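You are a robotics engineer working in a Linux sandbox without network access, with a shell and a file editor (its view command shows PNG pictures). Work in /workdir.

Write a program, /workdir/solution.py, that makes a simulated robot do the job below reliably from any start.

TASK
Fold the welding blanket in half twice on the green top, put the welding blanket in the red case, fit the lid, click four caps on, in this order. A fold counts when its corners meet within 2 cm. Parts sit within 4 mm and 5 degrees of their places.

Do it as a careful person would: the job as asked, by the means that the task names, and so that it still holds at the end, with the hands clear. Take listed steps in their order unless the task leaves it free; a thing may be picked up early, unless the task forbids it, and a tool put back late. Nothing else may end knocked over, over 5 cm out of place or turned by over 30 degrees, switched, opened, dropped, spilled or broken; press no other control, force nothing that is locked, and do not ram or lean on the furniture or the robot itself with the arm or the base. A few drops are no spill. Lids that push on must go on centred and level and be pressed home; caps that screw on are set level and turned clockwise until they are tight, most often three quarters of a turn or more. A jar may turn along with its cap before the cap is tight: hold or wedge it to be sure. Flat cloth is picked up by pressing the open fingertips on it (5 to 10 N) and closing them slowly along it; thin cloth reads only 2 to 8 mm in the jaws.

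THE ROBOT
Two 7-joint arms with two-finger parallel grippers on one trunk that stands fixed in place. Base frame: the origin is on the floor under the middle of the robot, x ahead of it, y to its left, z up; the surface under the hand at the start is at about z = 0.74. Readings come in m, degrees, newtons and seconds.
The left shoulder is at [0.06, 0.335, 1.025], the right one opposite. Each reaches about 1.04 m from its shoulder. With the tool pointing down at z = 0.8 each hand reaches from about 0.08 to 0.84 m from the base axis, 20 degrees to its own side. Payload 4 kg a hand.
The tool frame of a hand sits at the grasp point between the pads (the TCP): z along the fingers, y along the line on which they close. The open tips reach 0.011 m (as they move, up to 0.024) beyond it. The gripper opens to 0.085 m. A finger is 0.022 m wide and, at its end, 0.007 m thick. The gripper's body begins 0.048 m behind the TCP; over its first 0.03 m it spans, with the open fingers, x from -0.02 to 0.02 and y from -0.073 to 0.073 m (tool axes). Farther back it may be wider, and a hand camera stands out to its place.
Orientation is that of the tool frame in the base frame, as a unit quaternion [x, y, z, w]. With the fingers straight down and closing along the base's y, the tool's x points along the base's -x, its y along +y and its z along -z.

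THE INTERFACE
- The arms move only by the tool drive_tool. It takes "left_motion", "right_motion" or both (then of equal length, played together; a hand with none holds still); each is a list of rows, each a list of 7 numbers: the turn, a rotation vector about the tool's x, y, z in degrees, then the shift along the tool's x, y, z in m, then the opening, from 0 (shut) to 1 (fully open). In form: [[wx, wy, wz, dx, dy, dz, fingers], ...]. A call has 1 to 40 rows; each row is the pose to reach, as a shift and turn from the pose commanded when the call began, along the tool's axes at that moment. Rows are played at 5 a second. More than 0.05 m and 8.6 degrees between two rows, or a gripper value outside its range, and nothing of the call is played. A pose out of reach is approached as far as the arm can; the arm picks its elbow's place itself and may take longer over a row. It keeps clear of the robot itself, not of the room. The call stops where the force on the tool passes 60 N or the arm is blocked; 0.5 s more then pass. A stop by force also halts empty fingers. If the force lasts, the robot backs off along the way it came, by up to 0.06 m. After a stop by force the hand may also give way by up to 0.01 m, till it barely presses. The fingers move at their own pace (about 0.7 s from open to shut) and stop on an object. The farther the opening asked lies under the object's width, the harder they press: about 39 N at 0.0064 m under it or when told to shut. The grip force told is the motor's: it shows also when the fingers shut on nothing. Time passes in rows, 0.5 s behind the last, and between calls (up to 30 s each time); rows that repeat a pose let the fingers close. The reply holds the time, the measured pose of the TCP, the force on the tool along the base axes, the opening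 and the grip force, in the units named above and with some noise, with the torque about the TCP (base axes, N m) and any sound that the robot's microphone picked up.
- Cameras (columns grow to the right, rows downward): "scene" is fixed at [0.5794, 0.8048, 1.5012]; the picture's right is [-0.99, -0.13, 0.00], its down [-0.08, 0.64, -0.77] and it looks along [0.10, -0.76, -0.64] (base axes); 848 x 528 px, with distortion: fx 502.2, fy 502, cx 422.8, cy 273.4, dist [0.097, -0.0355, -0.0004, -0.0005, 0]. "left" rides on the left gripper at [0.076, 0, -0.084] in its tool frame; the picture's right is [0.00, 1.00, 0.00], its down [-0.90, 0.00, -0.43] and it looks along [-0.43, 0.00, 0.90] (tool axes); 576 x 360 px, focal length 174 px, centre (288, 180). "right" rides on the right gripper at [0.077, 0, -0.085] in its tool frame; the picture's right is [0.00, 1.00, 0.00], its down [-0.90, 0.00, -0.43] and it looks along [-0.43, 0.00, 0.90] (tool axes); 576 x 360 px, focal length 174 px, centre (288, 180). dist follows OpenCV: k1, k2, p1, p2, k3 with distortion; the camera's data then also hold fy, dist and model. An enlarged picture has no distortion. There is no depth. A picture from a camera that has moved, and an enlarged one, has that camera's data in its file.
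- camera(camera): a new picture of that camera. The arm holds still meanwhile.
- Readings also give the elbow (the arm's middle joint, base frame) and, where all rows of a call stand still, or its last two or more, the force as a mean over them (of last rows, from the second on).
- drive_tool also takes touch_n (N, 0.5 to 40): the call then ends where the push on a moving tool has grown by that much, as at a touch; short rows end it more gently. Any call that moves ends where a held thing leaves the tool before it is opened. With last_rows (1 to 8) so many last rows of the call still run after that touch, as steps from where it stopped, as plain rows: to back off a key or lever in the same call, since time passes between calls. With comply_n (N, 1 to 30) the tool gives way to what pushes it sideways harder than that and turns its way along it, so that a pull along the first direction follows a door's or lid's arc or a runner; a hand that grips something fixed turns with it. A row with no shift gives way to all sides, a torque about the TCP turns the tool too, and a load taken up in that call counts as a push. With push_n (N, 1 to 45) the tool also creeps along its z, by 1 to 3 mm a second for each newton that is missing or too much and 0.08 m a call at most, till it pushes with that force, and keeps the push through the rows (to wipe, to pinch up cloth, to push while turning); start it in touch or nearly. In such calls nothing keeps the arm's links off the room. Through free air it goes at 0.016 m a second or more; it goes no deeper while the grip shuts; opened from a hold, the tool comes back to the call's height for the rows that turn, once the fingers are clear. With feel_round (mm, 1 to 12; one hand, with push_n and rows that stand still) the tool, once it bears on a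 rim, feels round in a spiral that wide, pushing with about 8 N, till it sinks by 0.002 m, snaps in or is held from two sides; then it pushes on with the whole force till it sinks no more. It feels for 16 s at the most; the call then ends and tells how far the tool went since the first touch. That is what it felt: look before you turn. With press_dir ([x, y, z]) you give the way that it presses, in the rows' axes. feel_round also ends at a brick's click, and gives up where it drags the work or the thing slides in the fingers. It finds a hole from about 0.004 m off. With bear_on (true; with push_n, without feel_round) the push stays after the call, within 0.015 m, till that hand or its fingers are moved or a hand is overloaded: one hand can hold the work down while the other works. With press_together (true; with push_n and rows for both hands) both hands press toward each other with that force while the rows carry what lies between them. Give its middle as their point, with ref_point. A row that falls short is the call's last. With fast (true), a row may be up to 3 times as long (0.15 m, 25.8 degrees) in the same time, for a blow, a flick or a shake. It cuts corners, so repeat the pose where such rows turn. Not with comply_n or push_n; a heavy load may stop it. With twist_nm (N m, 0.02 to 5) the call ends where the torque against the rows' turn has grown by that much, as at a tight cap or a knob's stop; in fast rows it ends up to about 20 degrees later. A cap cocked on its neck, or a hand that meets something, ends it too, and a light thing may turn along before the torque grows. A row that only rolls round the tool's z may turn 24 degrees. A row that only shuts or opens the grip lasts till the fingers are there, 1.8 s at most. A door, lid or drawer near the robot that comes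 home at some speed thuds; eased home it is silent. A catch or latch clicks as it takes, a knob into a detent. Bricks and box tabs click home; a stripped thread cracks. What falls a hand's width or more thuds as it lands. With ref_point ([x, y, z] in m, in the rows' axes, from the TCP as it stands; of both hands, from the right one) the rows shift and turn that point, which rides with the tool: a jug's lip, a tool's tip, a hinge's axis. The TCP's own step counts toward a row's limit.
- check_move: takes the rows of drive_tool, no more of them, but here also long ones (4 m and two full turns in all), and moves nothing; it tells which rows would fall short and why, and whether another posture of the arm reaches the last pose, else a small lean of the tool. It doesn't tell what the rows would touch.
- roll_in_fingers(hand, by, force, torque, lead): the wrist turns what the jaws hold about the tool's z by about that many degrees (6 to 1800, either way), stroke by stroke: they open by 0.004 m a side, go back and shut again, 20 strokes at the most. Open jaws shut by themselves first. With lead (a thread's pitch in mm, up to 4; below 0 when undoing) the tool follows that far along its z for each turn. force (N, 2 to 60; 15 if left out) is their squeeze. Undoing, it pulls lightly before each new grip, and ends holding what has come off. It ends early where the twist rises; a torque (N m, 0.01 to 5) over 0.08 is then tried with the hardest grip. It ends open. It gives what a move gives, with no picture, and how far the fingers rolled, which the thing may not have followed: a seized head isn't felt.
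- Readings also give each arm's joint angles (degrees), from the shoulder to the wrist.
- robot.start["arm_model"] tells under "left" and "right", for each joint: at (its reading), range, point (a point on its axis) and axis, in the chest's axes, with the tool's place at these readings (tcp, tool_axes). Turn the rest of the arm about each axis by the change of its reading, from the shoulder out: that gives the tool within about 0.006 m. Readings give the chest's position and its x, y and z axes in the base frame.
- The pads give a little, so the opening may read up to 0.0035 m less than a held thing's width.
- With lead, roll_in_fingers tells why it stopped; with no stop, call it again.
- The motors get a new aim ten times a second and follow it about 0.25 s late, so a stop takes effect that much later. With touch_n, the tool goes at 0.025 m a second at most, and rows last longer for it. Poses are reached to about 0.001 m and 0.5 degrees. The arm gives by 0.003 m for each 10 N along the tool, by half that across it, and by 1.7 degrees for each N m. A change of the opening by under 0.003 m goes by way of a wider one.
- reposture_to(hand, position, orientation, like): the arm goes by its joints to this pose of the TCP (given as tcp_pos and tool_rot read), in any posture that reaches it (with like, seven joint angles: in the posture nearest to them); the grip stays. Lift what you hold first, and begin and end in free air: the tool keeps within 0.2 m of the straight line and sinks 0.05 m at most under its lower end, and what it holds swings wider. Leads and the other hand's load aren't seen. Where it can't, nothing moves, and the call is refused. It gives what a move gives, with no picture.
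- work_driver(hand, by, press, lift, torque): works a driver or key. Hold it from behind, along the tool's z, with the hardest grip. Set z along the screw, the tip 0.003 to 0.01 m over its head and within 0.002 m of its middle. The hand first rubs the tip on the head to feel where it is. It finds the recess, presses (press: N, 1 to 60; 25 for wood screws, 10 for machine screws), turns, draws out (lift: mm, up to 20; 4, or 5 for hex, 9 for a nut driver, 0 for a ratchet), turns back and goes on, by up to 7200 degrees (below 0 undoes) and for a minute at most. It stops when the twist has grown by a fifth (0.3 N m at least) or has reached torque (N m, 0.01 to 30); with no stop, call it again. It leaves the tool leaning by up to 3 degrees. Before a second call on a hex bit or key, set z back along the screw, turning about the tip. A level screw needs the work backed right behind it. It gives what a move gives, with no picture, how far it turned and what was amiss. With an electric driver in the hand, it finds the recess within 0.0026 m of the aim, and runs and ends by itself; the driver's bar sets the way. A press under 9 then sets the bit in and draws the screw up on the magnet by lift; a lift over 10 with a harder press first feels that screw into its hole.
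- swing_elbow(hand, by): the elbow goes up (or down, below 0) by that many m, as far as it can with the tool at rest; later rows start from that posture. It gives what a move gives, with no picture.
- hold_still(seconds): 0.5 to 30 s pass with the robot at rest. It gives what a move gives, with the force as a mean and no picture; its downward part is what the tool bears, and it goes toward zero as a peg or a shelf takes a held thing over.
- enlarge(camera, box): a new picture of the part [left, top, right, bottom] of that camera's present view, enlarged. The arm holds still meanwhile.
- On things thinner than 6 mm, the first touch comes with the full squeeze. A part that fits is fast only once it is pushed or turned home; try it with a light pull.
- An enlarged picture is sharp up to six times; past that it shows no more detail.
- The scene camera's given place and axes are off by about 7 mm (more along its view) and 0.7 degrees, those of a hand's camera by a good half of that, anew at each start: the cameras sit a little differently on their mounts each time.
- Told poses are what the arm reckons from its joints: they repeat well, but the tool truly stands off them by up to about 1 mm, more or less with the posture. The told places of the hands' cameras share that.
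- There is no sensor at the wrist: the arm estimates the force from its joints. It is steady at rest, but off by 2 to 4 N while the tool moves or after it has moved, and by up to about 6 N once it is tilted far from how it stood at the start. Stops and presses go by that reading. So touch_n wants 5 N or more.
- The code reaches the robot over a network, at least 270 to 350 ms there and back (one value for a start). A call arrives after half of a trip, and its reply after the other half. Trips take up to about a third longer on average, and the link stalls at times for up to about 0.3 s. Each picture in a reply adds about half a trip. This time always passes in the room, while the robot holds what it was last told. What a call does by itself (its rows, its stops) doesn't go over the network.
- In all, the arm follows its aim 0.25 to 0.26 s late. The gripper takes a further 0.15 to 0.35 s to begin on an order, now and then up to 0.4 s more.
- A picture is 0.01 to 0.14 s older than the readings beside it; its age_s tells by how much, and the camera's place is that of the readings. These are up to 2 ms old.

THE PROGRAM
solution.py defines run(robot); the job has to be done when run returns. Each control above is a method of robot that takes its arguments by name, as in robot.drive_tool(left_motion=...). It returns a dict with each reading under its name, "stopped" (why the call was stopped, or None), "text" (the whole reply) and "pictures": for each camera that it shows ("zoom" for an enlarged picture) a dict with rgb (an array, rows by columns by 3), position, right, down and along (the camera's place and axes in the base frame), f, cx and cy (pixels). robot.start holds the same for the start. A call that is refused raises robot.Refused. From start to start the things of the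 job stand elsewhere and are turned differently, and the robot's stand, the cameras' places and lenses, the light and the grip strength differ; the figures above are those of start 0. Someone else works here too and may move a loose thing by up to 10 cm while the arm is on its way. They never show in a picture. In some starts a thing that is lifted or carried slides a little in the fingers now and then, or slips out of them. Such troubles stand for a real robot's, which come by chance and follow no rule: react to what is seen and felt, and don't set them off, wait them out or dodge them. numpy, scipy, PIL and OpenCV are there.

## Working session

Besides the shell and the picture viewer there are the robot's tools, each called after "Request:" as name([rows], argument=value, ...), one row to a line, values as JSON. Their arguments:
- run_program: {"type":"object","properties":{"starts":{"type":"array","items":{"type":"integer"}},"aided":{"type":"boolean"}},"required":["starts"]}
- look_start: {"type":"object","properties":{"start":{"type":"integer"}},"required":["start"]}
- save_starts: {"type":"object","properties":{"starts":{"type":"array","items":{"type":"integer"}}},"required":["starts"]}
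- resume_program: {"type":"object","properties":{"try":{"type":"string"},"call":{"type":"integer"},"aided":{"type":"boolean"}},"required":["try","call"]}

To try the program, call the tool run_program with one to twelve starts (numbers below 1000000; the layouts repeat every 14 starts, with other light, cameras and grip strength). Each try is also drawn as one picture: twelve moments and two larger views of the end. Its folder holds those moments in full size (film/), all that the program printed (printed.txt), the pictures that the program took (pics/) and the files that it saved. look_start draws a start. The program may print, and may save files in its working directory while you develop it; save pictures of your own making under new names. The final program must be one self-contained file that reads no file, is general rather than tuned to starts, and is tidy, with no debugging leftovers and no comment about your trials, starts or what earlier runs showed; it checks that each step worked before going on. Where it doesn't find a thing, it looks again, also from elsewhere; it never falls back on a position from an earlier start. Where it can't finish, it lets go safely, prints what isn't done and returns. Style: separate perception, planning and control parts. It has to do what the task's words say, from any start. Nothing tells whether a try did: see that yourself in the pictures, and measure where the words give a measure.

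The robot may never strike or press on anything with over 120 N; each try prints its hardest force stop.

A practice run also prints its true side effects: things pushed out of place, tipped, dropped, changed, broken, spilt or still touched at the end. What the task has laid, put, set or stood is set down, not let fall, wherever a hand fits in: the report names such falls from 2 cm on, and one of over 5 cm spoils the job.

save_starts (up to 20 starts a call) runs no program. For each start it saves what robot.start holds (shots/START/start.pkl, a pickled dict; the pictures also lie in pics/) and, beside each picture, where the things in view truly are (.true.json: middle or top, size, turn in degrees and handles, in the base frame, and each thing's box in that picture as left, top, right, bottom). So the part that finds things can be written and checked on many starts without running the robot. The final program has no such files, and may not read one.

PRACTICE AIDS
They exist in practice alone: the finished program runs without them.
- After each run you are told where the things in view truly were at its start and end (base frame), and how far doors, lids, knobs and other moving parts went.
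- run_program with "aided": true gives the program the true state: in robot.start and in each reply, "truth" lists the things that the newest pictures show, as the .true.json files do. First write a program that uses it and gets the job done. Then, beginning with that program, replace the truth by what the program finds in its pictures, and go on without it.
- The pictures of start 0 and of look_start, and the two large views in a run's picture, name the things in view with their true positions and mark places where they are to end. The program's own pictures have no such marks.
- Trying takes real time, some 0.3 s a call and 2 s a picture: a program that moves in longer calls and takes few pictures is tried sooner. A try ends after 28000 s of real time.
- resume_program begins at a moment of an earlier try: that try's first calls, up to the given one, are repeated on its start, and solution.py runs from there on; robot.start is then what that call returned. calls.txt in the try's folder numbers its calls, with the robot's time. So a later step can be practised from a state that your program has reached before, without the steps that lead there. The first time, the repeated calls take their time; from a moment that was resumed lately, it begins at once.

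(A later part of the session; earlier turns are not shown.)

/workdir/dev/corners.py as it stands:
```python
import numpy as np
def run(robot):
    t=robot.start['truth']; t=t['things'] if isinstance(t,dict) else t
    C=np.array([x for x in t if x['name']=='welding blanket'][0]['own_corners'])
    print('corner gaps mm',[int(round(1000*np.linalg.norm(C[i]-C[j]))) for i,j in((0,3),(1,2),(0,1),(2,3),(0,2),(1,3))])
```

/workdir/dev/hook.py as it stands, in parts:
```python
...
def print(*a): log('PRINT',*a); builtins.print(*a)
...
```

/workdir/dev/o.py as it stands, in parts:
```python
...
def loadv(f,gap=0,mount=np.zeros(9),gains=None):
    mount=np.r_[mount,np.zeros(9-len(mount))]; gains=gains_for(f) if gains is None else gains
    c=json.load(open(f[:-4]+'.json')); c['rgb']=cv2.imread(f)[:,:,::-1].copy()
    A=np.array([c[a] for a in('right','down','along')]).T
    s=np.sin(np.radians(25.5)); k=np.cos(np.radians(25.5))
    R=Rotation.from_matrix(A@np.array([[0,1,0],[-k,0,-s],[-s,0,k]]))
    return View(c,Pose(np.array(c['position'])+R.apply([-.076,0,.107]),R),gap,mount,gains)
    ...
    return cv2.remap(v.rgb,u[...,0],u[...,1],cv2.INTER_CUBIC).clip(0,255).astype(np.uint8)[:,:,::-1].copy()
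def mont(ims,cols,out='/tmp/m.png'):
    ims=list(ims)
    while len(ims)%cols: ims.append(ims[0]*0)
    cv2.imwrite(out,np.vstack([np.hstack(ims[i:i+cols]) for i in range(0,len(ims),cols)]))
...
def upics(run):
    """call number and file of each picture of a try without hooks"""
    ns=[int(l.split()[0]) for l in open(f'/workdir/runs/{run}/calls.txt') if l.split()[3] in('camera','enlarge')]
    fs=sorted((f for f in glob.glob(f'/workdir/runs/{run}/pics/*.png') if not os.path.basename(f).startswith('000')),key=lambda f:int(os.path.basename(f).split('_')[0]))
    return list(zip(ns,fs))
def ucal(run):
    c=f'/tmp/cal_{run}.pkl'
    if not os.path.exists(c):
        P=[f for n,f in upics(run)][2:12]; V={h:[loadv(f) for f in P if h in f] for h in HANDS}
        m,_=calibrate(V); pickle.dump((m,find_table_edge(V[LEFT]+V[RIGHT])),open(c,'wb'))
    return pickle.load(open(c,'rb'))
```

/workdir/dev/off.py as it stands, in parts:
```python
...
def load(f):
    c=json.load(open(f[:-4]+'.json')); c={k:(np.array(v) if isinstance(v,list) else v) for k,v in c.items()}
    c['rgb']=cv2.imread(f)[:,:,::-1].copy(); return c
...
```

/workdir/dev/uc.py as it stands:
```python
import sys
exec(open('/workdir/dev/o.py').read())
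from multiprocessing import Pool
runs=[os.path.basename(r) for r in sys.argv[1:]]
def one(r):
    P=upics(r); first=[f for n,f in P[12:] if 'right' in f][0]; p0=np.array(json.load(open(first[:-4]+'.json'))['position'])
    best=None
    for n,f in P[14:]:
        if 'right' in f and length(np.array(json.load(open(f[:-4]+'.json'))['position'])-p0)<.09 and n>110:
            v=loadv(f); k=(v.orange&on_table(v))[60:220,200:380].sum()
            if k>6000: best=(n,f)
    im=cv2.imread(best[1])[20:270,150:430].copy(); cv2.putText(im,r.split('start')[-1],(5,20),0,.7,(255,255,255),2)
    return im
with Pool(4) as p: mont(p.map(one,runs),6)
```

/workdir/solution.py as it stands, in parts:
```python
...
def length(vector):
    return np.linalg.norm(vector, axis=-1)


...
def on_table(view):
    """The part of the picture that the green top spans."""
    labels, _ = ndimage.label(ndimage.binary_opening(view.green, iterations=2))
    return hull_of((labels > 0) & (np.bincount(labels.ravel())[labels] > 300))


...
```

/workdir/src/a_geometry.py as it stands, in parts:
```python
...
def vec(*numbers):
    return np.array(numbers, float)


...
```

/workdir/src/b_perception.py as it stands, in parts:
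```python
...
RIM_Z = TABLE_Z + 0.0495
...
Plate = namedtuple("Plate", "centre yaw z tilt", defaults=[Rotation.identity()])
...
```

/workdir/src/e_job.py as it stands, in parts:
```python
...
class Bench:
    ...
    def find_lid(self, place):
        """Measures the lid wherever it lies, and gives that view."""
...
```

Request:
run_program(starts=[112,113,114,115,116,117,118,119,120,121,122,123], aided=false)

```text
start 112: the program ran to its end; ended at 673 s after 281 calls; force stops 0; side effects: none; picture: runs/094_start112/film.png
truly, at the start (base frame, m): welding blanket middle [0.734, -0.071, 0.741], its own corners [[0.535, 0.14, 0.741], [0.529, -0.262, 0.741], [0.926, -0.275, 0.741], [0.933, 0.126, 0.741]], 100% lying open; green top top [0.87, -0.05, 0.74], turned -90.0 degrees; blanket case top [0.715, -0.435, 0.744], turned -90.0 degrees; case lid middle [0.758, 0.323, 0.758], turned 92.0 degrees; black cap middle [0.551, 0.202, 0.748], turned -95.0 degrees; black cap middle [0.547, 0.325, 0.748], turned 1.0 degrees; black cap middle [0.554, 0.252, 0.748], turned -32.0 degrees; black cap middle [0.568, 0.399, 0.748], turned 9.0 degrees
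truly, at the end (base frame, m): green top top [0.87, -0.05, 0.74], turned -90.0 degrees; blanket case top [0.715, -0.435, 0.744], turned -90.0 degrees; case lid middle [0.715, -0.434, 0.81], turned -90.0 degrees; black cap middle [0.855, -0.495, 0.804], turned -147.0 degrees; black cap middle [0.575, -0.495, 0.804], turned -76.0 degrees; black cap middle [0.855, -0.375, 0.804], turned -82.0 degrees; black cap middle [0.575, -0.375, 0.804], turned -62.0 degrees; red case middle [0.715, -0.435, 0.773], turned -90.0 degrees
Trying to click the caps on: the load slipped from the fingers.
Trying to click the caps on: the load slipped from the fingers.
The job is done.

start 113: the program ran to its end; ended at 713 s after 291 calls; force stops 0; side effects: none; picture: runs/094_start113/film.png
truly, at the start (base frame, m): welding blanket middle [0.775, 0.091, 0.741], its own corners [[0.578, 0.303, 0.741], [0.569, -0.099, 0.741], [0.966, -0.114, 0.741], [0.975, 0.287, 0.741]], 100% lying open; green top top [0.87, 0.1, 0.74], turned -90.0 degrees; blanket case top [0.715, -0.285, 0.744], turned -90.0 degrees; case lid middle [0.76, 0.515, 0.758], turned 0.0 degrees; black cap middle [0.538, 0.43, 0.748], turned -79.0 degrees; black cap middle [0.583, 0.421, 0.748], turned 61.0 degrees; black cap middle [0.583, 0.555, 0.748], turned -127.0 degrees; black cap middle [0.547, 0.373, 0.748], turned 109.0 degrees; red case middle [0.715, -0.285, 0.773], turned -90.0 degrees
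truly, at the end (base frame, m): green top top [0.87, 0.1, 0.74], turned -90.0 degrees; blanket case top [0.715, -0.285, 0.744], turned -90.0 degrees; case lid middle [0.715, -0.285, 0.81], turned -90.0 degrees; black cap middle [0.575, -0.225, 0.804], turned -138.0 degrees; black cap middle [0.855, -0.345, 0.804], turned -9.0 degrees; black cap middle [0.575, -0.345, 0.804], turned 150.0 degrees; black cap middle [0.855, -0.225, 0.804], turned 53.0 degrees
The job is done.

start 114: the program ran to its end; ended at 657 s after 273 calls; force stops 0; side effects: none; picture: runs/094_start114/film.png
truly, at the start (base frame, m): welding blanket middle [0.723, -0.067, 0.741], its own corners [[0.513, 0.132, 0.741], [0.529, -0.269, 0.741], [0.926, -0.259, 0.741], [0.91, 0.141, 0.741]], 100% lying open; green top top [0.87, -0.05, 0.74], turned -90.0 degrees; blanket case top [0.715, -0.435, 0.744], turned -90.0 degrees; case lid middle [0.76, 0.354, 0.758], turned -6.0 degrees; black cap middle [0.563, 0.335, 0.748], turned 173.0 degrees; black cap middle [0.553, 0.262, 0.748], turned 1.0 degrees; black cap middle [0.534, 0.177, 0.748], turned -104.0 degrees; black cap middle [0.559, 0.464, 0.748], turned -56.0 degrees; red case middle [0.715, -0.435, 0.773], turned -90.0 degrees
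truly, at the end (base frame, m): green top top [0.87, -0.05, 0.74], turned -90.0 degrees; blanket case top [0.715, -0.435, 0.744], turned -90.0 degrees; case lid middle [0.716, -0.435, 0.81], turned -90.0 degrees; black cap middle [0.575, -0.375, 0.804], turned 117.0 degrees; black cap middle [0.855, -0.495, 0.804], turned -58.0 degrees; black cap middle [0.855, -0.375, 0.804], turned -154.0 degrees; black cap middle [0.575, -0.495, 0.804], turned -154.0 degrees; red case middle [0.715, -0.435, 0.773], turned -90.0 degrees
The job is done.

start 115: the program ran to its end; ended at 664 s after 273 calls; force stops 0; side effects: none; picture: runs/094_start115/film.png
truly, at the start (base frame, m): welding blanket middle [0.76, 0.0, 0.741], its own corners [[0.55, 0.2, 0.741], [0.563, -0.201, 0.741], [0.961, -0.194, 0.741], [0.948, 0.207, 0.741]], 100% lying open; green top top [0.87, 0.0, 0.74], turned -90.0 degrees; blanket case top [0.715, -0.385, 0.744], turned -90.0 degrees; case lid middle [0.761, 0.382, 0.758], turned -86.0 degrees; black cap middle [0.566, 0.231, 0.748], turned 158.0 degrees; black cap middle [0.544, 0.284, 0.748], turned 124.0 degrees; black cap middle [0.531, 0.501, 0.748], turned 142.0 degrees; black cap middle [0.568, 0.396, 0.748], turned -152.0 degrees; red case middle [0.715, -0.385, 0.773], turned -90.0 degrees
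truly, at the end (base frame, m): green top top [0.87, 0.0, 0.74], turned -90.0 degrees; blanket case top [0.715, -0.385, 0.744], turned -90.0 degrees; case lid middle [0.716, -0.386, 0.81], turned -90.0 degrees; black cap middle [0.855, -0.445, 0.804], turned 97.0 degrees; black cap middle [0.855, -0.325, 0.804], turned 76.0 degrees; black cap middle [0.575, -0.325, 0.804], turned 66.0 degrees; black cap middle [0.575, -0.445, 0.804], turned 126.0 degrees; red case middle [0.715, -0.385, 0.773], turned -90.0 degrees
The job is done.

start 116: the program ran to its end; ended at 775 s after 328 calls; force stops 0; side effects: none; picture: runs/094_start116/film.png
truly, at the start (base frame, m): welding blanket middle [0.741, -0.014, 0.741], its own corners [[0.522, 0.175, 0.741], [0.556, -0.225, 0.741], [0.953, -0.197, 0.741], [0.918, 0.202, 0.741]], 100% lying open; green top top [0.87, 0.0, 0.74], turned -90.0 degrees; blanket case top [0.715, -0.385, 0.744], turned -90.0 degrees; case lid middle [0.771, 0.431, 0.758], turned -90.0 degrees; black cap middle [0.571, 0.295, 0.748], turned 29.0 degrees; black cap middle [0.68, 0.226, 0.748], turned 118.0 degrees; black cap middle [0.583, 0.382, 0.748], turned -35.0 degrees; black cap middle [0.738, 0.247, 0.748], turned -61.0 degrees; red case middle [0.715, -0.385, 0.773], turned -90.0 degrees
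truly, at the end (base frame, m): green top top [0.87, 0.0, 0.74], turned -90.0 degrees; blanket case top [0.715, -0.385, 0.744], turned -90.0 degrees; case lid middle [0.716, -0.385, 0.81], turned -90.0 degrees; black cap middle [0.575, -0.325, 0.804], turned -19.0 degrees; black cap middle [0.855, -0.445, 0.804], turned -54.0 degrees; black cap middle [0.575, -0.445, 0.804], turned -112.0 degrees; black cap middle [0.855, -0.325, 0.804], turned -107.0 degrees; red case middle [0.715, -0.385, 0.773], turned -90.0 degrees
Trying to fit the lid: the handle is not in the fingers.
Trying to click the caps on: the load slipped from the fingers.
The job is done.

start 117: the program ran to its end; ended at 709 s after 295 calls; force stops 0; side effects: none; picture: runs/094_start117/film.png
truly, at the start (base frame, m): welding blanket middle [0.757, -0.017, 0.741], its own corners [[0.569, 0.203, 0.741], [0.543, -0.197, 0.741], [0.939, -0.23, 0.741], [0.965, 0.17, 0.741]], 100% lying open; green top top [0.87, 0.0, 0.74], turned -90.0 degrees; blanket case top [0.715, -0.385, 0.744], turned -90.0 degrees; case lid middle [0.757, 0.378, 0.758], turned -174.0 degrees; black cap middle [0.553, 0.28, 0.748], turned 63.0 degrees; black cap middle [0.581, 0.429, 0.748], turned 166.0 degrees; black cap middle [0.579, 0.328, 0.748], turned -141.0 degrees; black cap middle [0.587, 0.487, 0.748], turned 91.0 degrees
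truly, at the end (base frame, m): green top top [0.87, 0.0, 0.74], turned -90.0 degrees; blanket case top [0.715, -0.385, 0.744], turned -90.0 degrees; case lid middle [0.716, -0.386, 0.81], turned -90.0 degrees; black cap middle [0.855, -0.325, 0.804], turned 14.0 degrees; black cap middle [0.575, -0.325, 0.804], turned 104.0 degrees; black cap middle [0.855, -0.445, 0.804], turned 128.0 degrees; black cap middle [0.575, -0.445, 0.804], turned 1.0 degrees; red case middle [0.715, -0.385, 0.773], turned -90.0 degrees
Trying to fit the lid: the load slipped from the fingers.
Trying to click the caps on: the load slipped from the fingers.
The job is done.

start 118: the program ran to its end; ended at 697 s after 275 calls; force stops 0; side effects: none; picture: runs/094_start118/film.png
truly, at the start (base frame, m): welding blanket middle [0.774, -0.01, 0.741], its own corners [[0.575, 0.201, 0.741], [0.569, -0.201, 0.741], [0.966, -0.214, 0.741], [0.973, 0.187, 0.741]], 100% lying open; green top top [0.87, 0.0, 0.74], turned -90.0 degrees; blanket case top [0.715, -0.385, 0.744], turned -90.0 degrees; case lid middle [0.767, 0.382, 0.758], turned 8.0 degrees; black cap middle [0.561, 0.417, 0.748], turned 135.0 degrees; black cap middle [0.552, 0.225, 0.748], turned -50.0 degrees; black cap middle [0.58, 0.365, 0.748], turned 39.0 degrees; black cap middle [0.543, 0.318, 0.748], turned -54.0 degrees; red case middle [0.715, -0.385, 0.773], turned -90.0 degrees
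truly, at the end (base frame, m): green top top [0.87, 0.0, 0.74], turned -90.0 degrees; blanket case top [0.715, -0.385, 0.744], turned -90.0 degrees; case lid middle [0.716, -0.386, 0.81], turned -90.0 degrees; black cap middle [0.575, -0.445, 0.804], turned 65.0 degrees; black cap middle [0.855, -0.325, 0.804], turned -102.0 degrees; black cap middle [0.575, -0.325, 0.804], turned -14.0 degrees; black cap middle [0.855, -0.445, 0.804], turned -113.0 degrees; red case middle [0.715, -0.385, 0.773], turned -90.0 degrees
The job is done.

start 119: the program ran to its end; ended at 643 s after 265 calls; force stops 0; side effects: none; picture: runs/094_start119/film.png
truly, at the start (base frame, m): welding blanket middle [0.776, 0.008, 0.741], its own corners [[0.571, 0.213, 0.741], [0.576, -0.189, 0.741], [0.974, -0.19, 0.741], [0.969, 0.211, 0.744]], 100% lying open; green top top [0.87, 0.0, 0.74], turned -90.0 degrees; blanket case top [0.715, -0.385, 0.744], turned -90.0 degrees; case lid middle [0.778, 0.442, 0.758], turned 169.0 degrees; black cap middle [0.568, 0.316, 0.748], turned -48.0 degrees; black cap middle [0.572, 0.364, 0.748], turned 37.0 degrees; black cap middle [0.613, 0.228, 0.748], turned -64.0 degrees; black cap middle [0.558, 0.452, 0.748], turned -134.0 degrees; red case middle [0.715, -0.385, 0.773], turned -90.0 degrees
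truly, at the end (base frame, m): green top top [0.87, 0.0, 0.74], turned -90.0 degrees; blanket case top [0.714, -0.385, 0.744], turned -90.0 degrees; case lid middle [0.716, -0.385, 0.81], turned -90.0 degrees; black cap middle [0.855, -0.445, 0.804], turned -110.0 degrees; black cap middle [0.574, -0.326, 0.804], turned -22.0 degrees; black cap middle [0.854, -0.325, 0.804], turned -107.0 degrees; black cap middle [0.575, -0.446, 0.804], turned 143.0 degrees; red case middle [0.714, -0.385, 0.773], turned -90.0 degrees
The job is done.

start 120: the program ran to its end; ended at 622 s after 257 calls; force stops 0; side effects: none; picture: runs/094_start120/film.png
truly, at the start (base frame, m): welding blanket middle [0.738, -0.114, 0.741], its own corners [[0.53, 0.087, 0.741], [0.542, -0.314, 0.741], [0.939, -0.309, 0.741], [0.927, 0.093, 0.741]], 100% lying open; green top top [0.87, -0.1, 0.74], turned -90.0 degrees; blanket case top [0.715, -0.485, 0.744], turned -90.0 degrees; case lid middle [0.765, 0.308, 0.758], turned -170.0 degrees; black cap middle [0.56, 0.137, 0.748], turned -68.0 degrees; black cap middle [0.554, 0.212, 0.748], turned 72.0 degrees; black cap middle [0.578, 0.337, 0.748], turned -155.0 degrees; black cap middle [0.541, 0.418, 0.748], turned -119.0 degrees; red case middle [0.715, -0.485, 0.773], turned -90.0 degrees
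truly, at the end (base frame, m): green top top [0.87, -0.1, 0.74], turned -90.0 degrees; blanket case top [0.715, -0.485, 0.744], turned -90.0 degrees; case lid middle [0.715, -0.484, 0.81], turned -90.0 degrees; black cap middle [0.855, -0.425, 0.804], turned -116.0 degrees; black cap middle [0.855, -0.545, 0.804], turned 9.0 degrees; black cap middle [0.575, -0.425, 0.804], turned 143.0 degrees; black cap middle [0.575, -0.545, 0.804], turned 149.0 degrees; red case middle [0.715, -0.485, 0.773], turned -90.0 degrees
The job is done.

start 121: the program ran to its end; ended at 778 s after 320 calls; force stops 0; side effects: none; picture: runs/094_start121/film.png
truly, at the start (base frame, m): welding blanket middle [0.76, 0.05, 0.741], its own corners [[0.55, 0.25, 0.741], [0.563, -0.151, 0.741], [0.961, -0.144, 0.741], [0.948, 0.257, 0.741]], 100% lying open; green top top [0.87, 0.05, 0.74], turned -90.0 degrees; blanket case top [0.715, -0.335, 0.744], turned -90.0 degrees; case lid middle [0.777, 0.445, 0.758], turned -91.0 degrees; black cap middle [0.696, 0.638, 0.748], turned -48.0 degrees; black cap middle [0.588, 0.351, 0.748], turned 152.0 degrees; black cap middle [0.525, 0.15, 0.748], turned 139.0 degrees; black cap middle [0.567, 0.479, 0.748], turned 111.0 degrees
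truly, at the end (base frame, m): green top top [0.87, 0.05, 0.74], turned -90.0 degrees; blanket case top [0.715, -0.335, 0.744], turned -90.0 degrees; case lid middle [0.715, -0.336, 0.81], turned -90.0 degrees; black cap middle [0.575, -0.395, 0.804], turned -141.0 degrees; black cap middle [0.855, -0.275, 0.804], turned 95.0 degrees; black cap middle [0.855, -0.395, 0.804], turned 98.0 degrees; black cap middle [0.575, -0.275, 0.804], turned 51.0 degrees; red case middle [0.715, -0.335, 0.773], turned -90.0 degrees
Trying to click the caps on: the load slipped from the fingers.
The job is done.

start 122: the program ran to its end; ended at 660 s after 263 calls; force stops 0; side effects: none; picture: runs/094_start122/film.png
truly, at the start (base frame, m): welding blanket middle [0.722, -0.131, 0.741], its own corners [[0.513, 0.069, 0.741], [0.527, -0.332, 0.741], [0.924, -0.324, 0.741], [0.91, 0.076, 0.741]], 100% lying open; green top top [0.87, -0.1, 0.74], turned -90.0 degrees; blanket case top [0.715, -0.485, 0.744], turned -90.0 degrees; case lid middle [0.783, 0.316, 0.758], turned 90.0 degrees; black cap middle [0.542, 0.365, 0.748], turned -179.0 degrees; black cap middle [0.55, 0.167, 0.748], turned -93.0 degrees; black cap middle [0.558, 0.43, 0.748], turned 33.0 degrees; black cap middle [0.642, 0.144, 0.748], turned -12.0 degrees; red case middle [0.715, -0.485, 0.773], turned -90.0 degrees
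truly, at the end (base frame, m): blanket case top [0.715, -0.485, 0.744], turned -90.0 degrees; case lid middle [0.716, -0.485, 0.81], turned -90.0 degrees; black cap middle [0.575, -0.425, 0.804], turned 115.0 degrees; black cap middle [0.855, -0.545, 0.804], turned -152.0 degrees; black cap middle [0.575, -0.545, 0.804], turned -60.0 degrees; black cap middle [0.855, -0.425, 0.806], turned -53.0 degrees; red case middle [0.715, -0.485, 0.773], turned -90.0 degrees
The job is done.

start 123: the program ran to its end; ended at 714 s after 287 calls; force stops 0; side effects: none; picture: runs/094_start123/film.png
truly, at the start (base frame, m): welding blanket middle [0.737, -0.022, 0.741], its own corners [[0.531, 0.181, 0.741], [0.539, -0.22, 0.741], [0.936, -0.219, 0.741], [0.929, 0.183, 0.741]], 100% lying open; green top top [0.87, 0.0, 0.74], turned -90.0 degrees; blanket case top [0.715, -0.385, 0.744], turned -90.0 degrees; case lid middle [0.736, 0.461, 0.758], turned -1.0 degrees; black cap middle [0.765, 0.249, 0.748], turned -90.0 degrees; black cap middle [0.575, 0.284, 0.748], turned -173.0 degrees; black cap middle [0.572, 0.336, 0.748], turned 79.0 degrees; black cap middle [0.567, 0.424, 0.748], turned 35.0 degrees
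truly, at the end (base frame, m): green top top [0.87, 0.0, 0.74], turned -90.0 degrees; blanket case top [0.715, -0.385, 0.744], turned -90.0 degrees; case lid middle [0.715, -0.386, 0.81], turned -90.0 degrees; black cap middle [0.855, -0.325, 0.804], turned -140.0 degrees; black cap middle [0.855, -0.445, 0.804], turned 128.0 degrees; black cap middle [0.575, -0.325, 0.804], turned 20.0 degrees; black cap middle [0.575, -0.445, 0.804], turned -48.0 degrees; red case middle [0.715, -0.385, 0.773], turned -90.0 degrees
The job is done.
```

```bash
cd /workdir && python3 dev/uf.py runs/094_start* && cp /tmp/m.png /tmp/m1.png; python3 dev/uc.py runs/094_start*; tail -8 runs/094_start122/calls.txt | tr '\n' ';'; echo; tail -8 runs/094_start120/calls.txt | tr '\n' ';'; echo; python3 - <<'E'
exec(open('/workdir/dev/o.py').read())
a=cv2.imread('/tmp/m1.png'); b=cv2.imread('/tmp/m.png'); a=cv2.resize(a,(b.shape[1],a.shape[0]*b.shape[1]//a.shape[1]),interpolation=cv2.INTER_AREA)
def t(r,n,f):
    im=cv2.resize(cv2.imread(f)[:280,100:480],(280,206),interpolation=cv2.INTER_AREA); cv2.putText(im,f'{r[-3:]}:{n}',(5,20),0,.6,(255,255,255),2); return im
ims=[t('103',*upics('089_start103')[-3]),t('122',*upics('094_start122')[-3])]
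P=[(n,f) for n,f in upics('094_start116') if n>128 and 'left' in f][:4]
ims+=[t('116',n,f) for n,f in P]
cv2.imwrite('/tmp/m2.png',np.vstack([a,b,np.hstack(ims)]))
m,_=ucal('094_start116'); case=Plate(vec(.715,-.385),-90,RIM_Z)
for n,f in [(n,f) for n,f in upics('094_start116') if 128<n<185]:
    print(n,f[-9:-4],find_lid(loadv(f,gap=.05,mount=m[f[:-4].split('_')[-1]]),case) if 'zoom' not in f else '')
E
```

```text
094_start112 {2: (61, [0.198, 0.4]), 4: (97, [0.2, 0.2])}
094_start113 {2: (62, [0.199, 0.401]), 4: (98, [0.199, 0.196])}
094_start114 {2: (64, [0.195, 0.401]), 4: (106, [0.198, 0.197])}
094_start115 {2: (61, [0.197, 0.401]), 4: (103, [0.201, 0.197])}
094_start116 {2: (61, [0.198, 0.401]), 4: (103, [0.196, 0.197])}
094_start117 {2: (62, [0.198, 0.401]), 4: (98, [0.196, 0.198])}
094_start118 {2: (61, [0.198, 0.401]), 4: (97, [0.2, 0.197])}
094_start119 {2: (61, [0.198, 0.401]), 4: (97, [0.199, 0.199])}
094_start120 {2: (61, [0.198, 0.4]), 4: (103, [0.2, 0.196])}
094_start121 {2: (71, [0.197, 0.401]), 4: (113, [0.2, 0.195])}
094_start122 {2: (61, [0.197, 0.401]), 4: (97, [0.2, 0.197])}
094_start123 {2: (67, [0.197, 0.401]), 4: (109, [0.2, 0.196])}
256 642.4 s camera;257 646.0 s drive_tool;258 647.0 s drive_tool;259 650.4 s drive_tool;260 652.8 s drive_tool;261 654.7 s drive_tool;262 658.6 s drive_tool;263 659.7 s drive_tool;
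250 612.0 s drive_tool;251 612.3 s camera;252 615.0 s drive_tool;253 616.1 s drive_tool;254 616.5 s camera;255 619.4 s drive_tool;256 619.7 s camera;257 621.9 s drive_tool;
129 right None
138 right None
141 _left P([0.7722 0.4309] 269.8 z0.7433 t[-0.2 -0.2])
143 _left None
149 _left P([0.7442 0.5138] 263.2 z0.7441 t[-0.6 -0.1])
151 _left None
156 _left None
164 right P([0.6682 0.0003] 269.5 z0.7438 t[-0.  -0.1])
166 right None
171 right None
177 right P([ 0.7166 -0.3854] 269.7 z0.7956 t[ 0.  -0.2])
179 right P([ 0.7166 -0.3854] 269.7 z0.7956 t[-0.  -0.2])
181 right None
183 right None
```

View /tmp/m2.png

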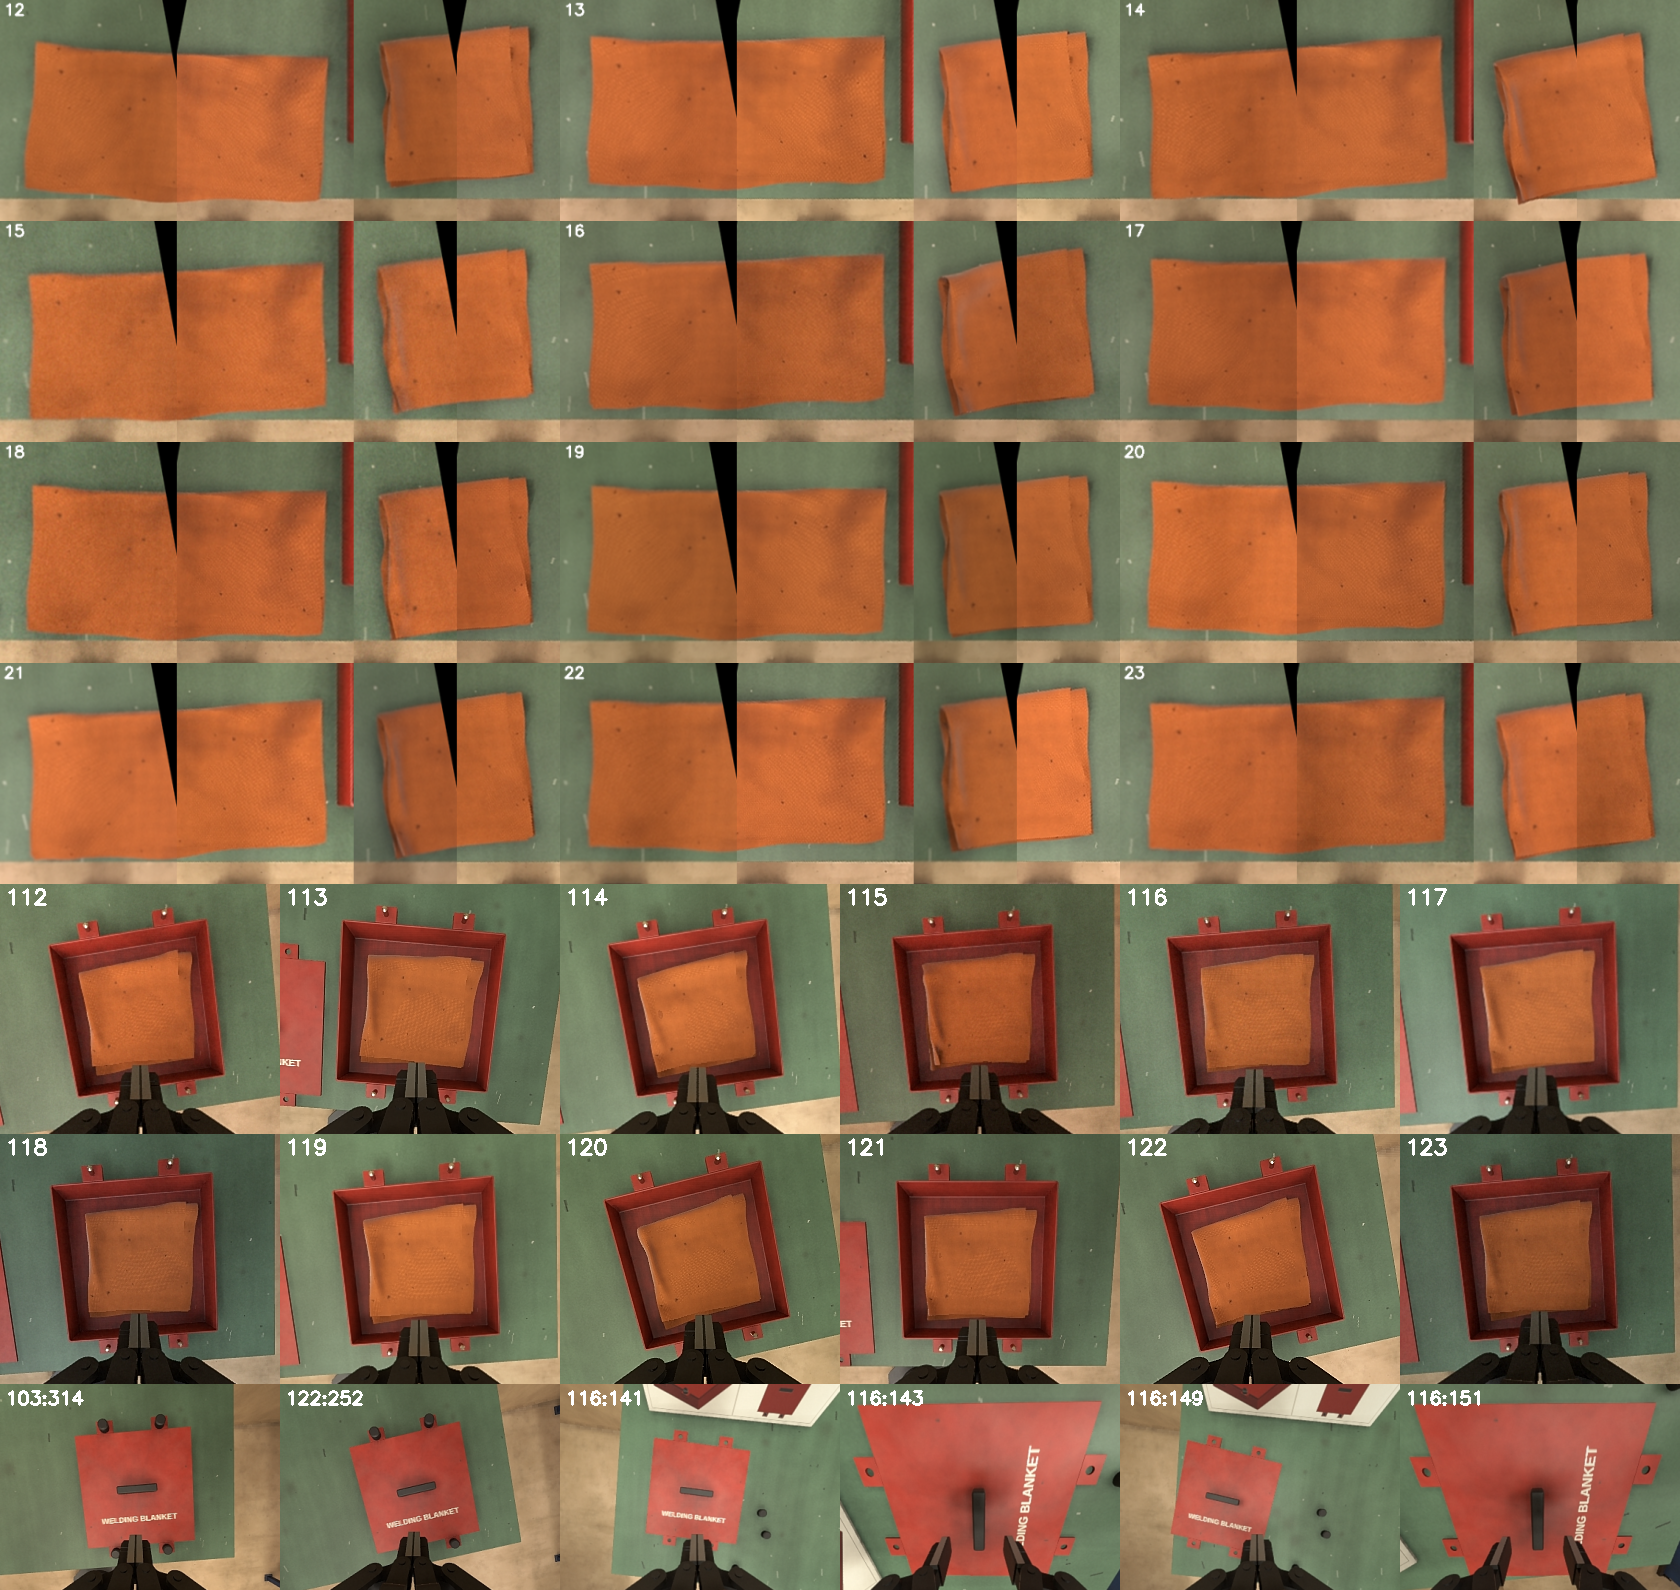

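```bash
cd /workdir && python3 - <<'E'
exec(open('/workdir/dev/o.py').read())
for r in sorted(os.path.basename(r) for r in glob.glob('runs/094_start*')):
    P=upics(r); first=[f for n,f in P[12:] if 'right' in f][0]; p0=np.array(json.load(open(first[:-4]+'.json'))['position'])
    for n,f in P[14:]:
        if 'right' in f and length(np.array(json.load(open(f[:-4]+'.json'))['position'])-p0)<.09 and n>110:
            v=loadv(f)
            if (v.orange&on_table(v))[60:220,200:380].sum()>6000: print(r[-3:],n,end='; '); break
E
cp dev/corners.py solution.py
```

```text
112 122; 113 123; 114 131; 115 138; 116 129; 117 123; 118 122; 119 133; 120 128; 121 139; 122 131; 123 134; 
```

Request:
resume_program(try="094_start112", call=122, aided=true)

```text
start 112: the program ran to its end; ended at 301 s after 0 calls; force stops 0; side effects: weld blanket is still touched; picture: runs/095_start112/film.png
truly, at the start (base frame, m): welding blanket middle [0.734, -0.071, 0.741], its own corners [[0.535, 0.14, 0.741], [0.529, -0.262, 0.741], [0.926, -0.275, 0.741], [0.933, 0.126, 0.741]], 100% lying open; green top top [0.87, -0.05, 0.74], turned -90.0 degrees; blanket case top [0.715, -0.435, 0.744], turned -90.0 degrees; case lid middle [0.758, 0.323, 0.758], turned 92.0 degrees; black cap middle [0.551, 0.202, 0.748], turned -95.0 degrees; black cap middle [0.547, 0.325, 0.748], turned 1.0 degrees; black cap middle [0.554, 0.252, 0.748], turned -32.0 degrees; black cap middle [0.568, 0.399, 0.748], turned 9.0 degrees
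truly, at the end (base frame, m): welding blanket middle [0.81, -0.439, 0.94], its own corners [[0.779, -0.531, 1.024], [0.781, -0.528, 1.019], [0.779, -0.534, 1.023], [0.778, -0.53, 1.023]], 10% lying open; green top top [0.87, -0.05, 0.74], turned -90.0 degrees; blanket case top [0.715, -0.435, 0.744], turned -90.0 degrees; case lid middle [0.758, 0.323, 0.758], turned 92.0 degrees; black cap middle [0.551, 0.202, 0.748], turned -95.0 degrees; black cap middle [0.547, 0.325, 0.748], turned 1.0 degrees; black cap middle [0.554, 0.252, 0.748], turned -32.0 degrees; black cap middle [0.568, 0.399, 0.748], turned 9.0 degrees; red case middle [0.715, -0.435, 0.773], turned -90.0 degrees
corner gaps mm [2, 7, 6, 4, 3, 5]
```

Request:
resume_program(try="094_start113", call=123, aided=true)

```text
start 113: the program ran to its end; ended at 314 s after 0 calls; force stops 0; side effects: weld blanket is still touched; picture: runs/096_start113/film.png
truly, at the start (base frame, m): welding blanket middle [0.775, 0.091, 0.741], its own corners [[0.578, 0.303, 0.741], [0.569, -0.099, 0.741], [0.966, -0.114, 0.741], [0.975, 0.287, 0.741]], 100% lying open; green top top [0.87, 0.1, 0.74], turned -90.0 degrees; blanket case top [0.715, -0.285, 0.744], turned -90.0 degrees; case lid middle [0.76, 0.515, 0.758], turned 0.0 degrees; black cap middle [0.538, 0.43, 0.748], turned -79.0 degrees; black cap middle [0.583, 0.421, 0.748], turned 61.0 degrees; black cap middle [0.583, 0.555, 0.748], turned -127.0 degrees; black cap middle [0.547, 0.373, 0.748], turned 109.0 degrees; red case middle [0.715, -0.285, 0.773], turned -90.0 degrees
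truly, at the end (base frame, m): welding blanket middle [0.806, -0.29, 0.94], its own corners [[0.775, -0.378, 1.026], [0.779, -0.369, 1.018], [0.778, -0.375, 1.021], [0.774, -0.378, 1.026]], 8% lying open; green top top [0.87, 0.1, 0.74], turned -90.0 degrees; blanket case top [0.715, -0.285, 0.744], turned -90.0 degrees; case lid middle [0.76, 0.515, 0.758], turned 0.0 degrees; black cap middle [0.538, 0.43, 0.748], turned -79.0 degrees; black cap middle [0.583, 0.421, 0.748], turned 61.0 degrees; black cap middle [0.583, 0.555, 0.748], turned -127.0 degrees; black cap middle [0.547, 0.373, 0.748], turned 109.0 degrees; red case middle [0.715, -0.285, 0.773], turned -90.0 degrees
corner gaps mm [1, 7, 13, 7, 7, 13]
```

Request:
resume_program(try="094_start114", call=131, aided=true)

```text
start 114: the program ran to its end; ended at 318 s after 0 calls; force stops 0; side effects: weld blanket is still touched; picture: runs/097_start114/film.png
truly, at the start (base frame, m): welding blanket middle [0.723, -0.067, 0.741], its own corners [[0.513, 0.132, 0.741], [0.529, -0.269, 0.741], [0.926, -0.259, 0.741], [0.91, 0.141, 0.741]], 100% lying open; green top top [0.87, -0.05, 0.74], turned -90.0 degrees; blanket case top [0.715, -0.435, 0.744], turned -90.0 degrees; case lid middle [0.76, 0.354, 0.758], turned -6.0 degrees; black cap middle [0.563, 0.335, 0.748], turned 173.0 degrees; black cap middle [0.553, 0.262, 0.748], turned 1.0 degrees; black cap middle [0.534, 0.177, 0.748], turned -104.0 degrees; black cap middle [0.559, 0.464, 0.748], turned -56.0 degrees; red case middle [0.715, -0.435, 0.773], turned -90.0 degrees
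truly, at the end (base frame, m): welding blanket middle [0.81, -0.437, 0.941], its own corners [[0.784, -0.534, 1.022], [0.782, -0.523, 1.017], [0.783, -0.534, 1.02], [0.781, -0.53, 1.022]], 10% lying open; green top top [0.87, -0.05, 0.74], turned -90.0 degrees; blanket case top [0.715, -0.435, 0.744], turned -90.0 degrees; case lid middle [0.76, 0.354, 0.758], turned -6.0 degrees; black cap middle [0.563, 0.335, 0.748], turned 173.0 degrees; black cap middle [0.553, 0.262, 0.748], turned 1.0 degrees; black cap middle [0.534, 0.177, 0.748], turned -104.0 degrees; black cap middle [0.559, 0.464, 0.748], turned -56.0 degrees; red case middle [0.715, -0.435, 0.773], turned -90.0 degrees
corner gaps mm [5, 11, 12, 5, 2, 9]
```

Request:
resume_program(try="094_start115", call=138, aided=true)

```text
start 115: the program ran to its end; ended at 351 s after 0 calls; force stops 0; side effects: none; picture: runs/098_start115/film.png
truly, at the start (base frame, m): welding blanket middle [0.76, 0.0, 0.741], its own corners [[0.55, 0.2, 0.741], [0.563, -0.201, 0.741], [0.961, -0.194, 0.741], [0.948, 0.207, 0.741]], 100% lying open; green top top [0.87, 0.0, 0.74], turned -90.0 degrees; blanket case top [0.715, -0.385, 0.744], turned -90.0 degrees; case lid middle [0.761, 0.382, 0.758], turned -86.0 degrees; black cap middle [0.566, 0.231, 0.748], turned 158.0 degrees; black cap middle [0.544, 0.284, 0.748], turned 124.0 degrees; black cap middle [0.531, 0.501, 0.748], turned 142.0 degrees; black cap middle [0.568, 0.396, 0.748], turned -152.0 degrees; red case middle [0.715, -0.385, 0.773], turned -90.0 degrees
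truly, at the end (base frame, m): welding blanket middle [0.715, -0.386, 0.748], its own corners [[0.621, -0.476, 0.751], [0.619, -0.467, 0.745], [0.62, -0.478, 0.746], [0.616, -0.471, 0.749]], 26% lying open; green top top [0.87, 0.0, 0.74], turned -90.0 degrees; blanket case top [0.715, -0.385, 0.744], turned -90.0 degrees; case lid middle [0.761, 0.382, 0.758], turned -86.0 degrees; black cap middle [0.566, 0.231, 0.748], turned 158.0 degrees; black cap middle [0.544, 0.284, 0.748], turned 124.0 degrees; black cap middle [0.531, 0.501, 0.748], turned 142.0 degrees; black cap middle [0.568, 0.396, 0.748], turned -152.0 degrees; red case middle [0.715, -0.385, 0.773], turned -90.0 degrees
corner gaps mm [7, 11, 11, 9, 5, 6]
```

Request:
resume_program(try="094_start116", call=129, aided=true)

```text
start 116: the program ran to its end; ended at 313 s after 0 calls; force stops 0; side effects: weld blanket is still touched; picture: runs/099_start116/film.png
truly, at the start (base frame, m): welding blanket middle [0.741, -0.014, 0.741], its own corners [[0.522, 0.175, 0.741], [0.556, -0.225, 0.741], [0.953, -0.197, 0.741], [0.918, 0.202, 0.741]], 100% lying open; green top top [0.87, 0.0, 0.74], turned -90.0 degrees; blanket case top [0.715, -0.385, 0.744], turned -90.0 degrees; case lid middle [0.771, 0.431, 0.758], turned -90.0 degrees; black cap middle [0.571, 0.295, 0.748], turned 29.0 degrees; black cap middle [0.68, 0.226, 0.748], turned 118.0 degrees; black cap middle [0.583, 0.382, 0.748], turned -35.0 degrees; black cap middle [0.738, 0.247, 0.748], turned -61.0 degrees; red case middle [0.715, -0.385, 0.773], turned -90.0 degrees
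truly, at the end (base frame, m): welding blanket middle [0.811, -0.393, 0.942], its own corners [[0.778, -0.484, 1.026], [0.782, -0.473, 1.018], [0.783, -0.483, 1.02], [0.776, -0.478, 1.025]], 9% lying open; green top top [0.87, 0.0, 0.74], turned -90.0 degrees; blanket case top [0.715, -0.385, 0.744], turned -90.0 degrees; case lid middle [0.771, 0.431, 0.758], turned -90.0 degrees; black cap middle [0.571, 0.295, 0.748], turned 29.0 degrees; black cap middle [0.68, 0.226, 0.748], turned 118.0 degrees; black cap middle [0.583, 0.382, 0.748], turned -35.0 degrees; black cap middle [0.738, 0.247, 0.748], turned -61.0 degrees; red case middle [0.715, -0.385, 0.773], turned -90.0 degrees
corner gaps mm [6, 10, 14, 10, 8, 10]
```

Request:
resume_program(try="094_start117", call=123, aided=true)

```text
start 117: the program ran to its end; ended at 310 s after 0 calls; force stops 0; side effects: weld blanket is still touched; picture: runs/100_start117/film.png
truly, at the start (base frame, m): welding blanket middle [0.757, -0.017, 0.741], its own corners [[0.569, 0.203, 0.741], [0.543, -0.197, 0.741], [0.939, -0.23, 0.741], [0.965, 0.17, 0.741]], 100% lying open; green top top [0.87, 0.0, 0.74], turned -90.0 degrees; blanket case top [0.715, -0.385, 0.744], turned -90.0 degrees; case lid middle [0.757, 0.378, 0.758], turned -174.0 degrees; black cap middle [0.553, 0.28, 0.748], turned 63.0 degrees; black cap middle [0.581, 0.429, 0.748], turned 166.0 degrees; black cap middle [0.579, 0.328, 0.748], turned -141.0 degrees; black cap middle [0.587, 0.487, 0.748], turned 91.0 degrees
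truly, at the end (base frame, m): welding blanket middle [0.811, -0.391, 0.943], its own corners [[0.779, -0.483, 1.026], [0.785, -0.477, 1.017], [0.784, -0.483, 1.02], [0.779, -0.48, 1.024]], 9% lying open; green top top [0.87, 0.0, 0.74], turned -90.0 degrees; blanket case top [0.715, -0.385, 0.744], turned -90.0 degrees; case lid middle [0.757, 0.378, 0.758], turned -174.0 degrees; black cap middle [0.553, 0.28, 0.748], turned 63.0 degrees; black cap middle [0.581, 0.429, 0.748], turned 166.0 degrees; black cap middle [0.579, 0.328, 0.748], turned -141.0 degrees; black cap middle [0.587, 0.487, 0.748], turned 91.0 degrees; red case middle [0.715, -0.385, 0.773], turned -90.0 degrees
corner gaps mm [4, 7, 12, 7, 8, 10]
```

Request:
resume_program(try="094_start118", call=122, aided=true)

```text
start 118: the program ran to its end; ended at 323 s after 0 calls; force stops 0; side effects: weld blanket is still touched; picture: runs/101_start118/film.png
truly, at the start (base frame, m): welding blanket middle [0.774, -0.01, 0.741], its own corners [[0.575, 0.201, 0.741], [0.569, -0.201, 0.741], [0.966, -0.214, 0.741], [0.973, 0.187, 0.741]], 100% lying open; green top top [0.87, 0.0, 0.74], turned -90.0 degrees; blanket case top [0.715, -0.385, 0.744], turned -90.0 degrees; case lid middle [0.767, 0.382, 0.758], turned 8.0 degrees; black cap middle [0.561, 0.417, 0.748], turned 135.0 degrees; black cap middle [0.552, 0.225, 0.748], turned -50.0 degrees; black cap middle [0.58, 0.365, 0.748], turned 39.0 degrees; black cap middle [0.543, 0.318, 0.748], turned -54.0 degrees; red case middle [0.715, -0.385, 0.773], turned -90.0 degrees
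truly, at the end (base frame, m): welding blanket middle [0.81, -0.396, 0.94], its own corners [[0.778, -0.481, 1.025], [0.78, -0.477, 1.019], [0.778, -0.483, 1.023], [0.774, -0.48, 1.026]], 9% lying open; green top top [0.87, 0.0, 0.74], turned -90.0 degrees; blanket case top [0.715, -0.385, 0.744], turned -90.0 degrees; case lid middle [0.767, 0.382, 0.758], turned 8.0 degrees; black cap middle [0.561, 0.417, 0.748], turned 135.0 degrees; black cap middle [0.552, 0.225, 0.748], turned -50.0 degrees; black cap middle [0.58, 0.365, 0.748], turned 39.0 degrees; black cap middle [0.543, 0.318, 0.748], turned -54.0 degrees; red case middle [0.715, -0.385, 0.773], turned -90.0 degrees
corner gaps mm [4, 7, 7, 6, 3, 10]
```

Request:
resume_program(try="094_start119", call=133, aided=true)

```text
start 119: the program ran to its end; ended at 345 s after 0 calls; force stops 0; side effects: none; picture: runs/102_start119/film.png
truly, at the start (base frame, m): welding blanket middle [0.776, 0.008, 0.741], its own corners [[0.571, 0.213, 0.741], [0.576, -0.189, 0.741], [0.974, -0.19, 0.741], [0.969, 0.211, 0.744]], 100% lying open; green top top [0.87, 0.0, 0.74], turned -90.0 degrees; blanket case top [0.715, -0.385, 0.744], turned -90.0 degrees; case lid middle [0.778, 0.442, 0.758], turned 169.0 degrees; black cap middle [0.568, 0.316, 0.748], turned -48.0 degrees; black cap middle [0.572, 0.364, 0.748], turned 37.0 degrees; black cap middle [0.613, 0.228, 0.748], turned -64.0 degrees; black cap middle [0.558, 0.452, 0.748], turned -134.0 degrees; red case middle [0.715, -0.385, 0.773], turned -90.0 degrees
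truly, at the end (base frame, m): welding blanket middle [0.715, -0.389, 0.748], its own corners [[0.62, -0.476, 0.75], [0.622, -0.478, 0.745], [0.621, -0.481, 0.747], [0.618, -0.477, 0.748]], 26% lying open; green top top [0.87, 0.0, 0.74], turned -90.0 degrees; blanket case top [0.715, -0.385, 0.744], turned -90.0 degrees; case lid middle [0.778, 0.442, 0.758], turned 169.0 degrees; black cap middle [0.568, 0.316, 0.748], turned -48.0 degrees; black cap middle [0.572, 0.364, 0.748], turned 37.0 degrees; black cap middle [0.613, 0.228, 0.748], turned -64.0 degrees; black cap middle [0.558, 0.452, 0.748], turned -134.0 degrees; red case middle [0.715, -0.385, 0.773], turned -90.0 degrees
corner gaps mm [3, 4, 6, 5, 6, 5]
```

Request:
resume_program(try="094_start120", call=128, aided=true)

```text
start 120: the program ran to its end; ended at 313 s after 0 calls; force stops 0; side effects: weld blanket is still touched; picture: runs/103_start120/film.png
truly, at the start (base frame, m): welding blanket middle [0.738, -0.114, 0.741], its own corners [[0.53, 0.087, 0.741], [0.542, -0.314, 0.741], [0.939, -0.309, 0.741], [0.927, 0.093, 0.741]], 100% lying open; green top top [0.87, -0.1, 0.74], turned -90.0 degrees; blanket case top [0.715, -0.485, 0.744], turned -90.0 degrees; case lid middle [0.765, 0.308, 0.758], turned -170.0 degrees; black cap middle [0.56, 0.137, 0.748], turned -68.0 degrees; black cap middle [0.554, 0.212, 0.748], turned 72.0 degrees; black cap middle [0.578, 0.337, 0.748], turned -155.0 degrees; black cap middle [0.541, 0.418, 0.748], turned -119.0 degrees; red case middle [0.715, -0.485, 0.773], turned -90.0 degrees
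truly, at the end (base frame, m): welding blanket middle [0.806, -0.488, 0.944], its own corners [[0.778, -0.581, 1.026], [0.779, -0.572, 1.019], [0.779, -0.582, 1.023], [0.776, -0.579, 1.026]], 8% lying open; green top top [0.87, -0.1, 0.74], turned -90.0 degrees; blanket case top [0.715, -0.485, 0.744], turned -90.0 degrees; case lid middle [0.765, 0.308, 0.758], turned -170.0 degrees; black cap middle [0.56, 0.137, 0.748], turned -68.0 degrees; black cap middle [0.554, 0.212, 0.748], turned 72.0 degrees; black cap middle [0.578, 0.337, 0.748], turned -155.0 degrees; black cap middle [0.541, 0.418, 0.748], turned -119.0 degrees; red case middle [0.715, -0.485, 0.773], turned -90.0 degrees
corner gaps mm [3, 11, 11, 5, 3, 10]
```

Request:
resume_program(try="094_start121", call=139, aided=true)

```text
start 121: the program ran to its end; ended at 341 s after 0 calls; force stops 0; side effects: weld blanket is still touched; picture: runs/104_start121/film.png
truly, at the start (base frame, m): welding blanket middle [0.76, 0.05, 0.741], its own corners [[0.55, 0.25, 0.741], [0.563, -0.151, 0.741], [0.961, -0.144, 0.741], [0.948, 0.257, 0.741]], 100% lying open; green top top [0.87, 0.05, 0.74], turned -90.0 degrees; blanket case top [0.715, -0.335, 0.744], turned -90.0 degrees; case lid middle [0.777, 0.445, 0.758], turned -91.0 degrees; black cap middle [0.696, 0.638, 0.748], turned -48.0 degrees; black cap middle [0.588, 0.351, 0.748], turned 152.0 degrees; black cap middle [0.525, 0.15, 0.748], turned 139.0 degrees; black cap middle [0.567, 0.479, 0.748], turned 111.0 degrees
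truly, at the end (base frame, m): welding blanket middle [0.808, -0.34, 0.943], its own corners [[0.777, -0.432, 1.027], [0.78, -0.423, 1.018], [0.781, -0.432, 1.021], [0.774, -0.423, 1.025]], 9% lying open; green top top [0.87, 0.05, 0.74], turned -90.0 degrees; blanket case top [0.715, -0.335, 0.744], turned -90.0 degrees; case lid middle [0.777, 0.445, 0.758], turned -91.0 degrees; black cap middle [0.696, 0.638, 0.748], turned -48.0 degrees; black cap middle [0.588, 0.351, 0.748], turned 152.0 degrees; black cap middle [0.571, 0.414, 0.748], turned 169.0 degrees; black cap middle [0.567, 0.479, 0.748], turned 111.0 degrees; red case middle [0.715, -0.335, 0.773], turned -90.0 degrees
corner gaps mm [10, 10, 13, 12, 7, 9]
```

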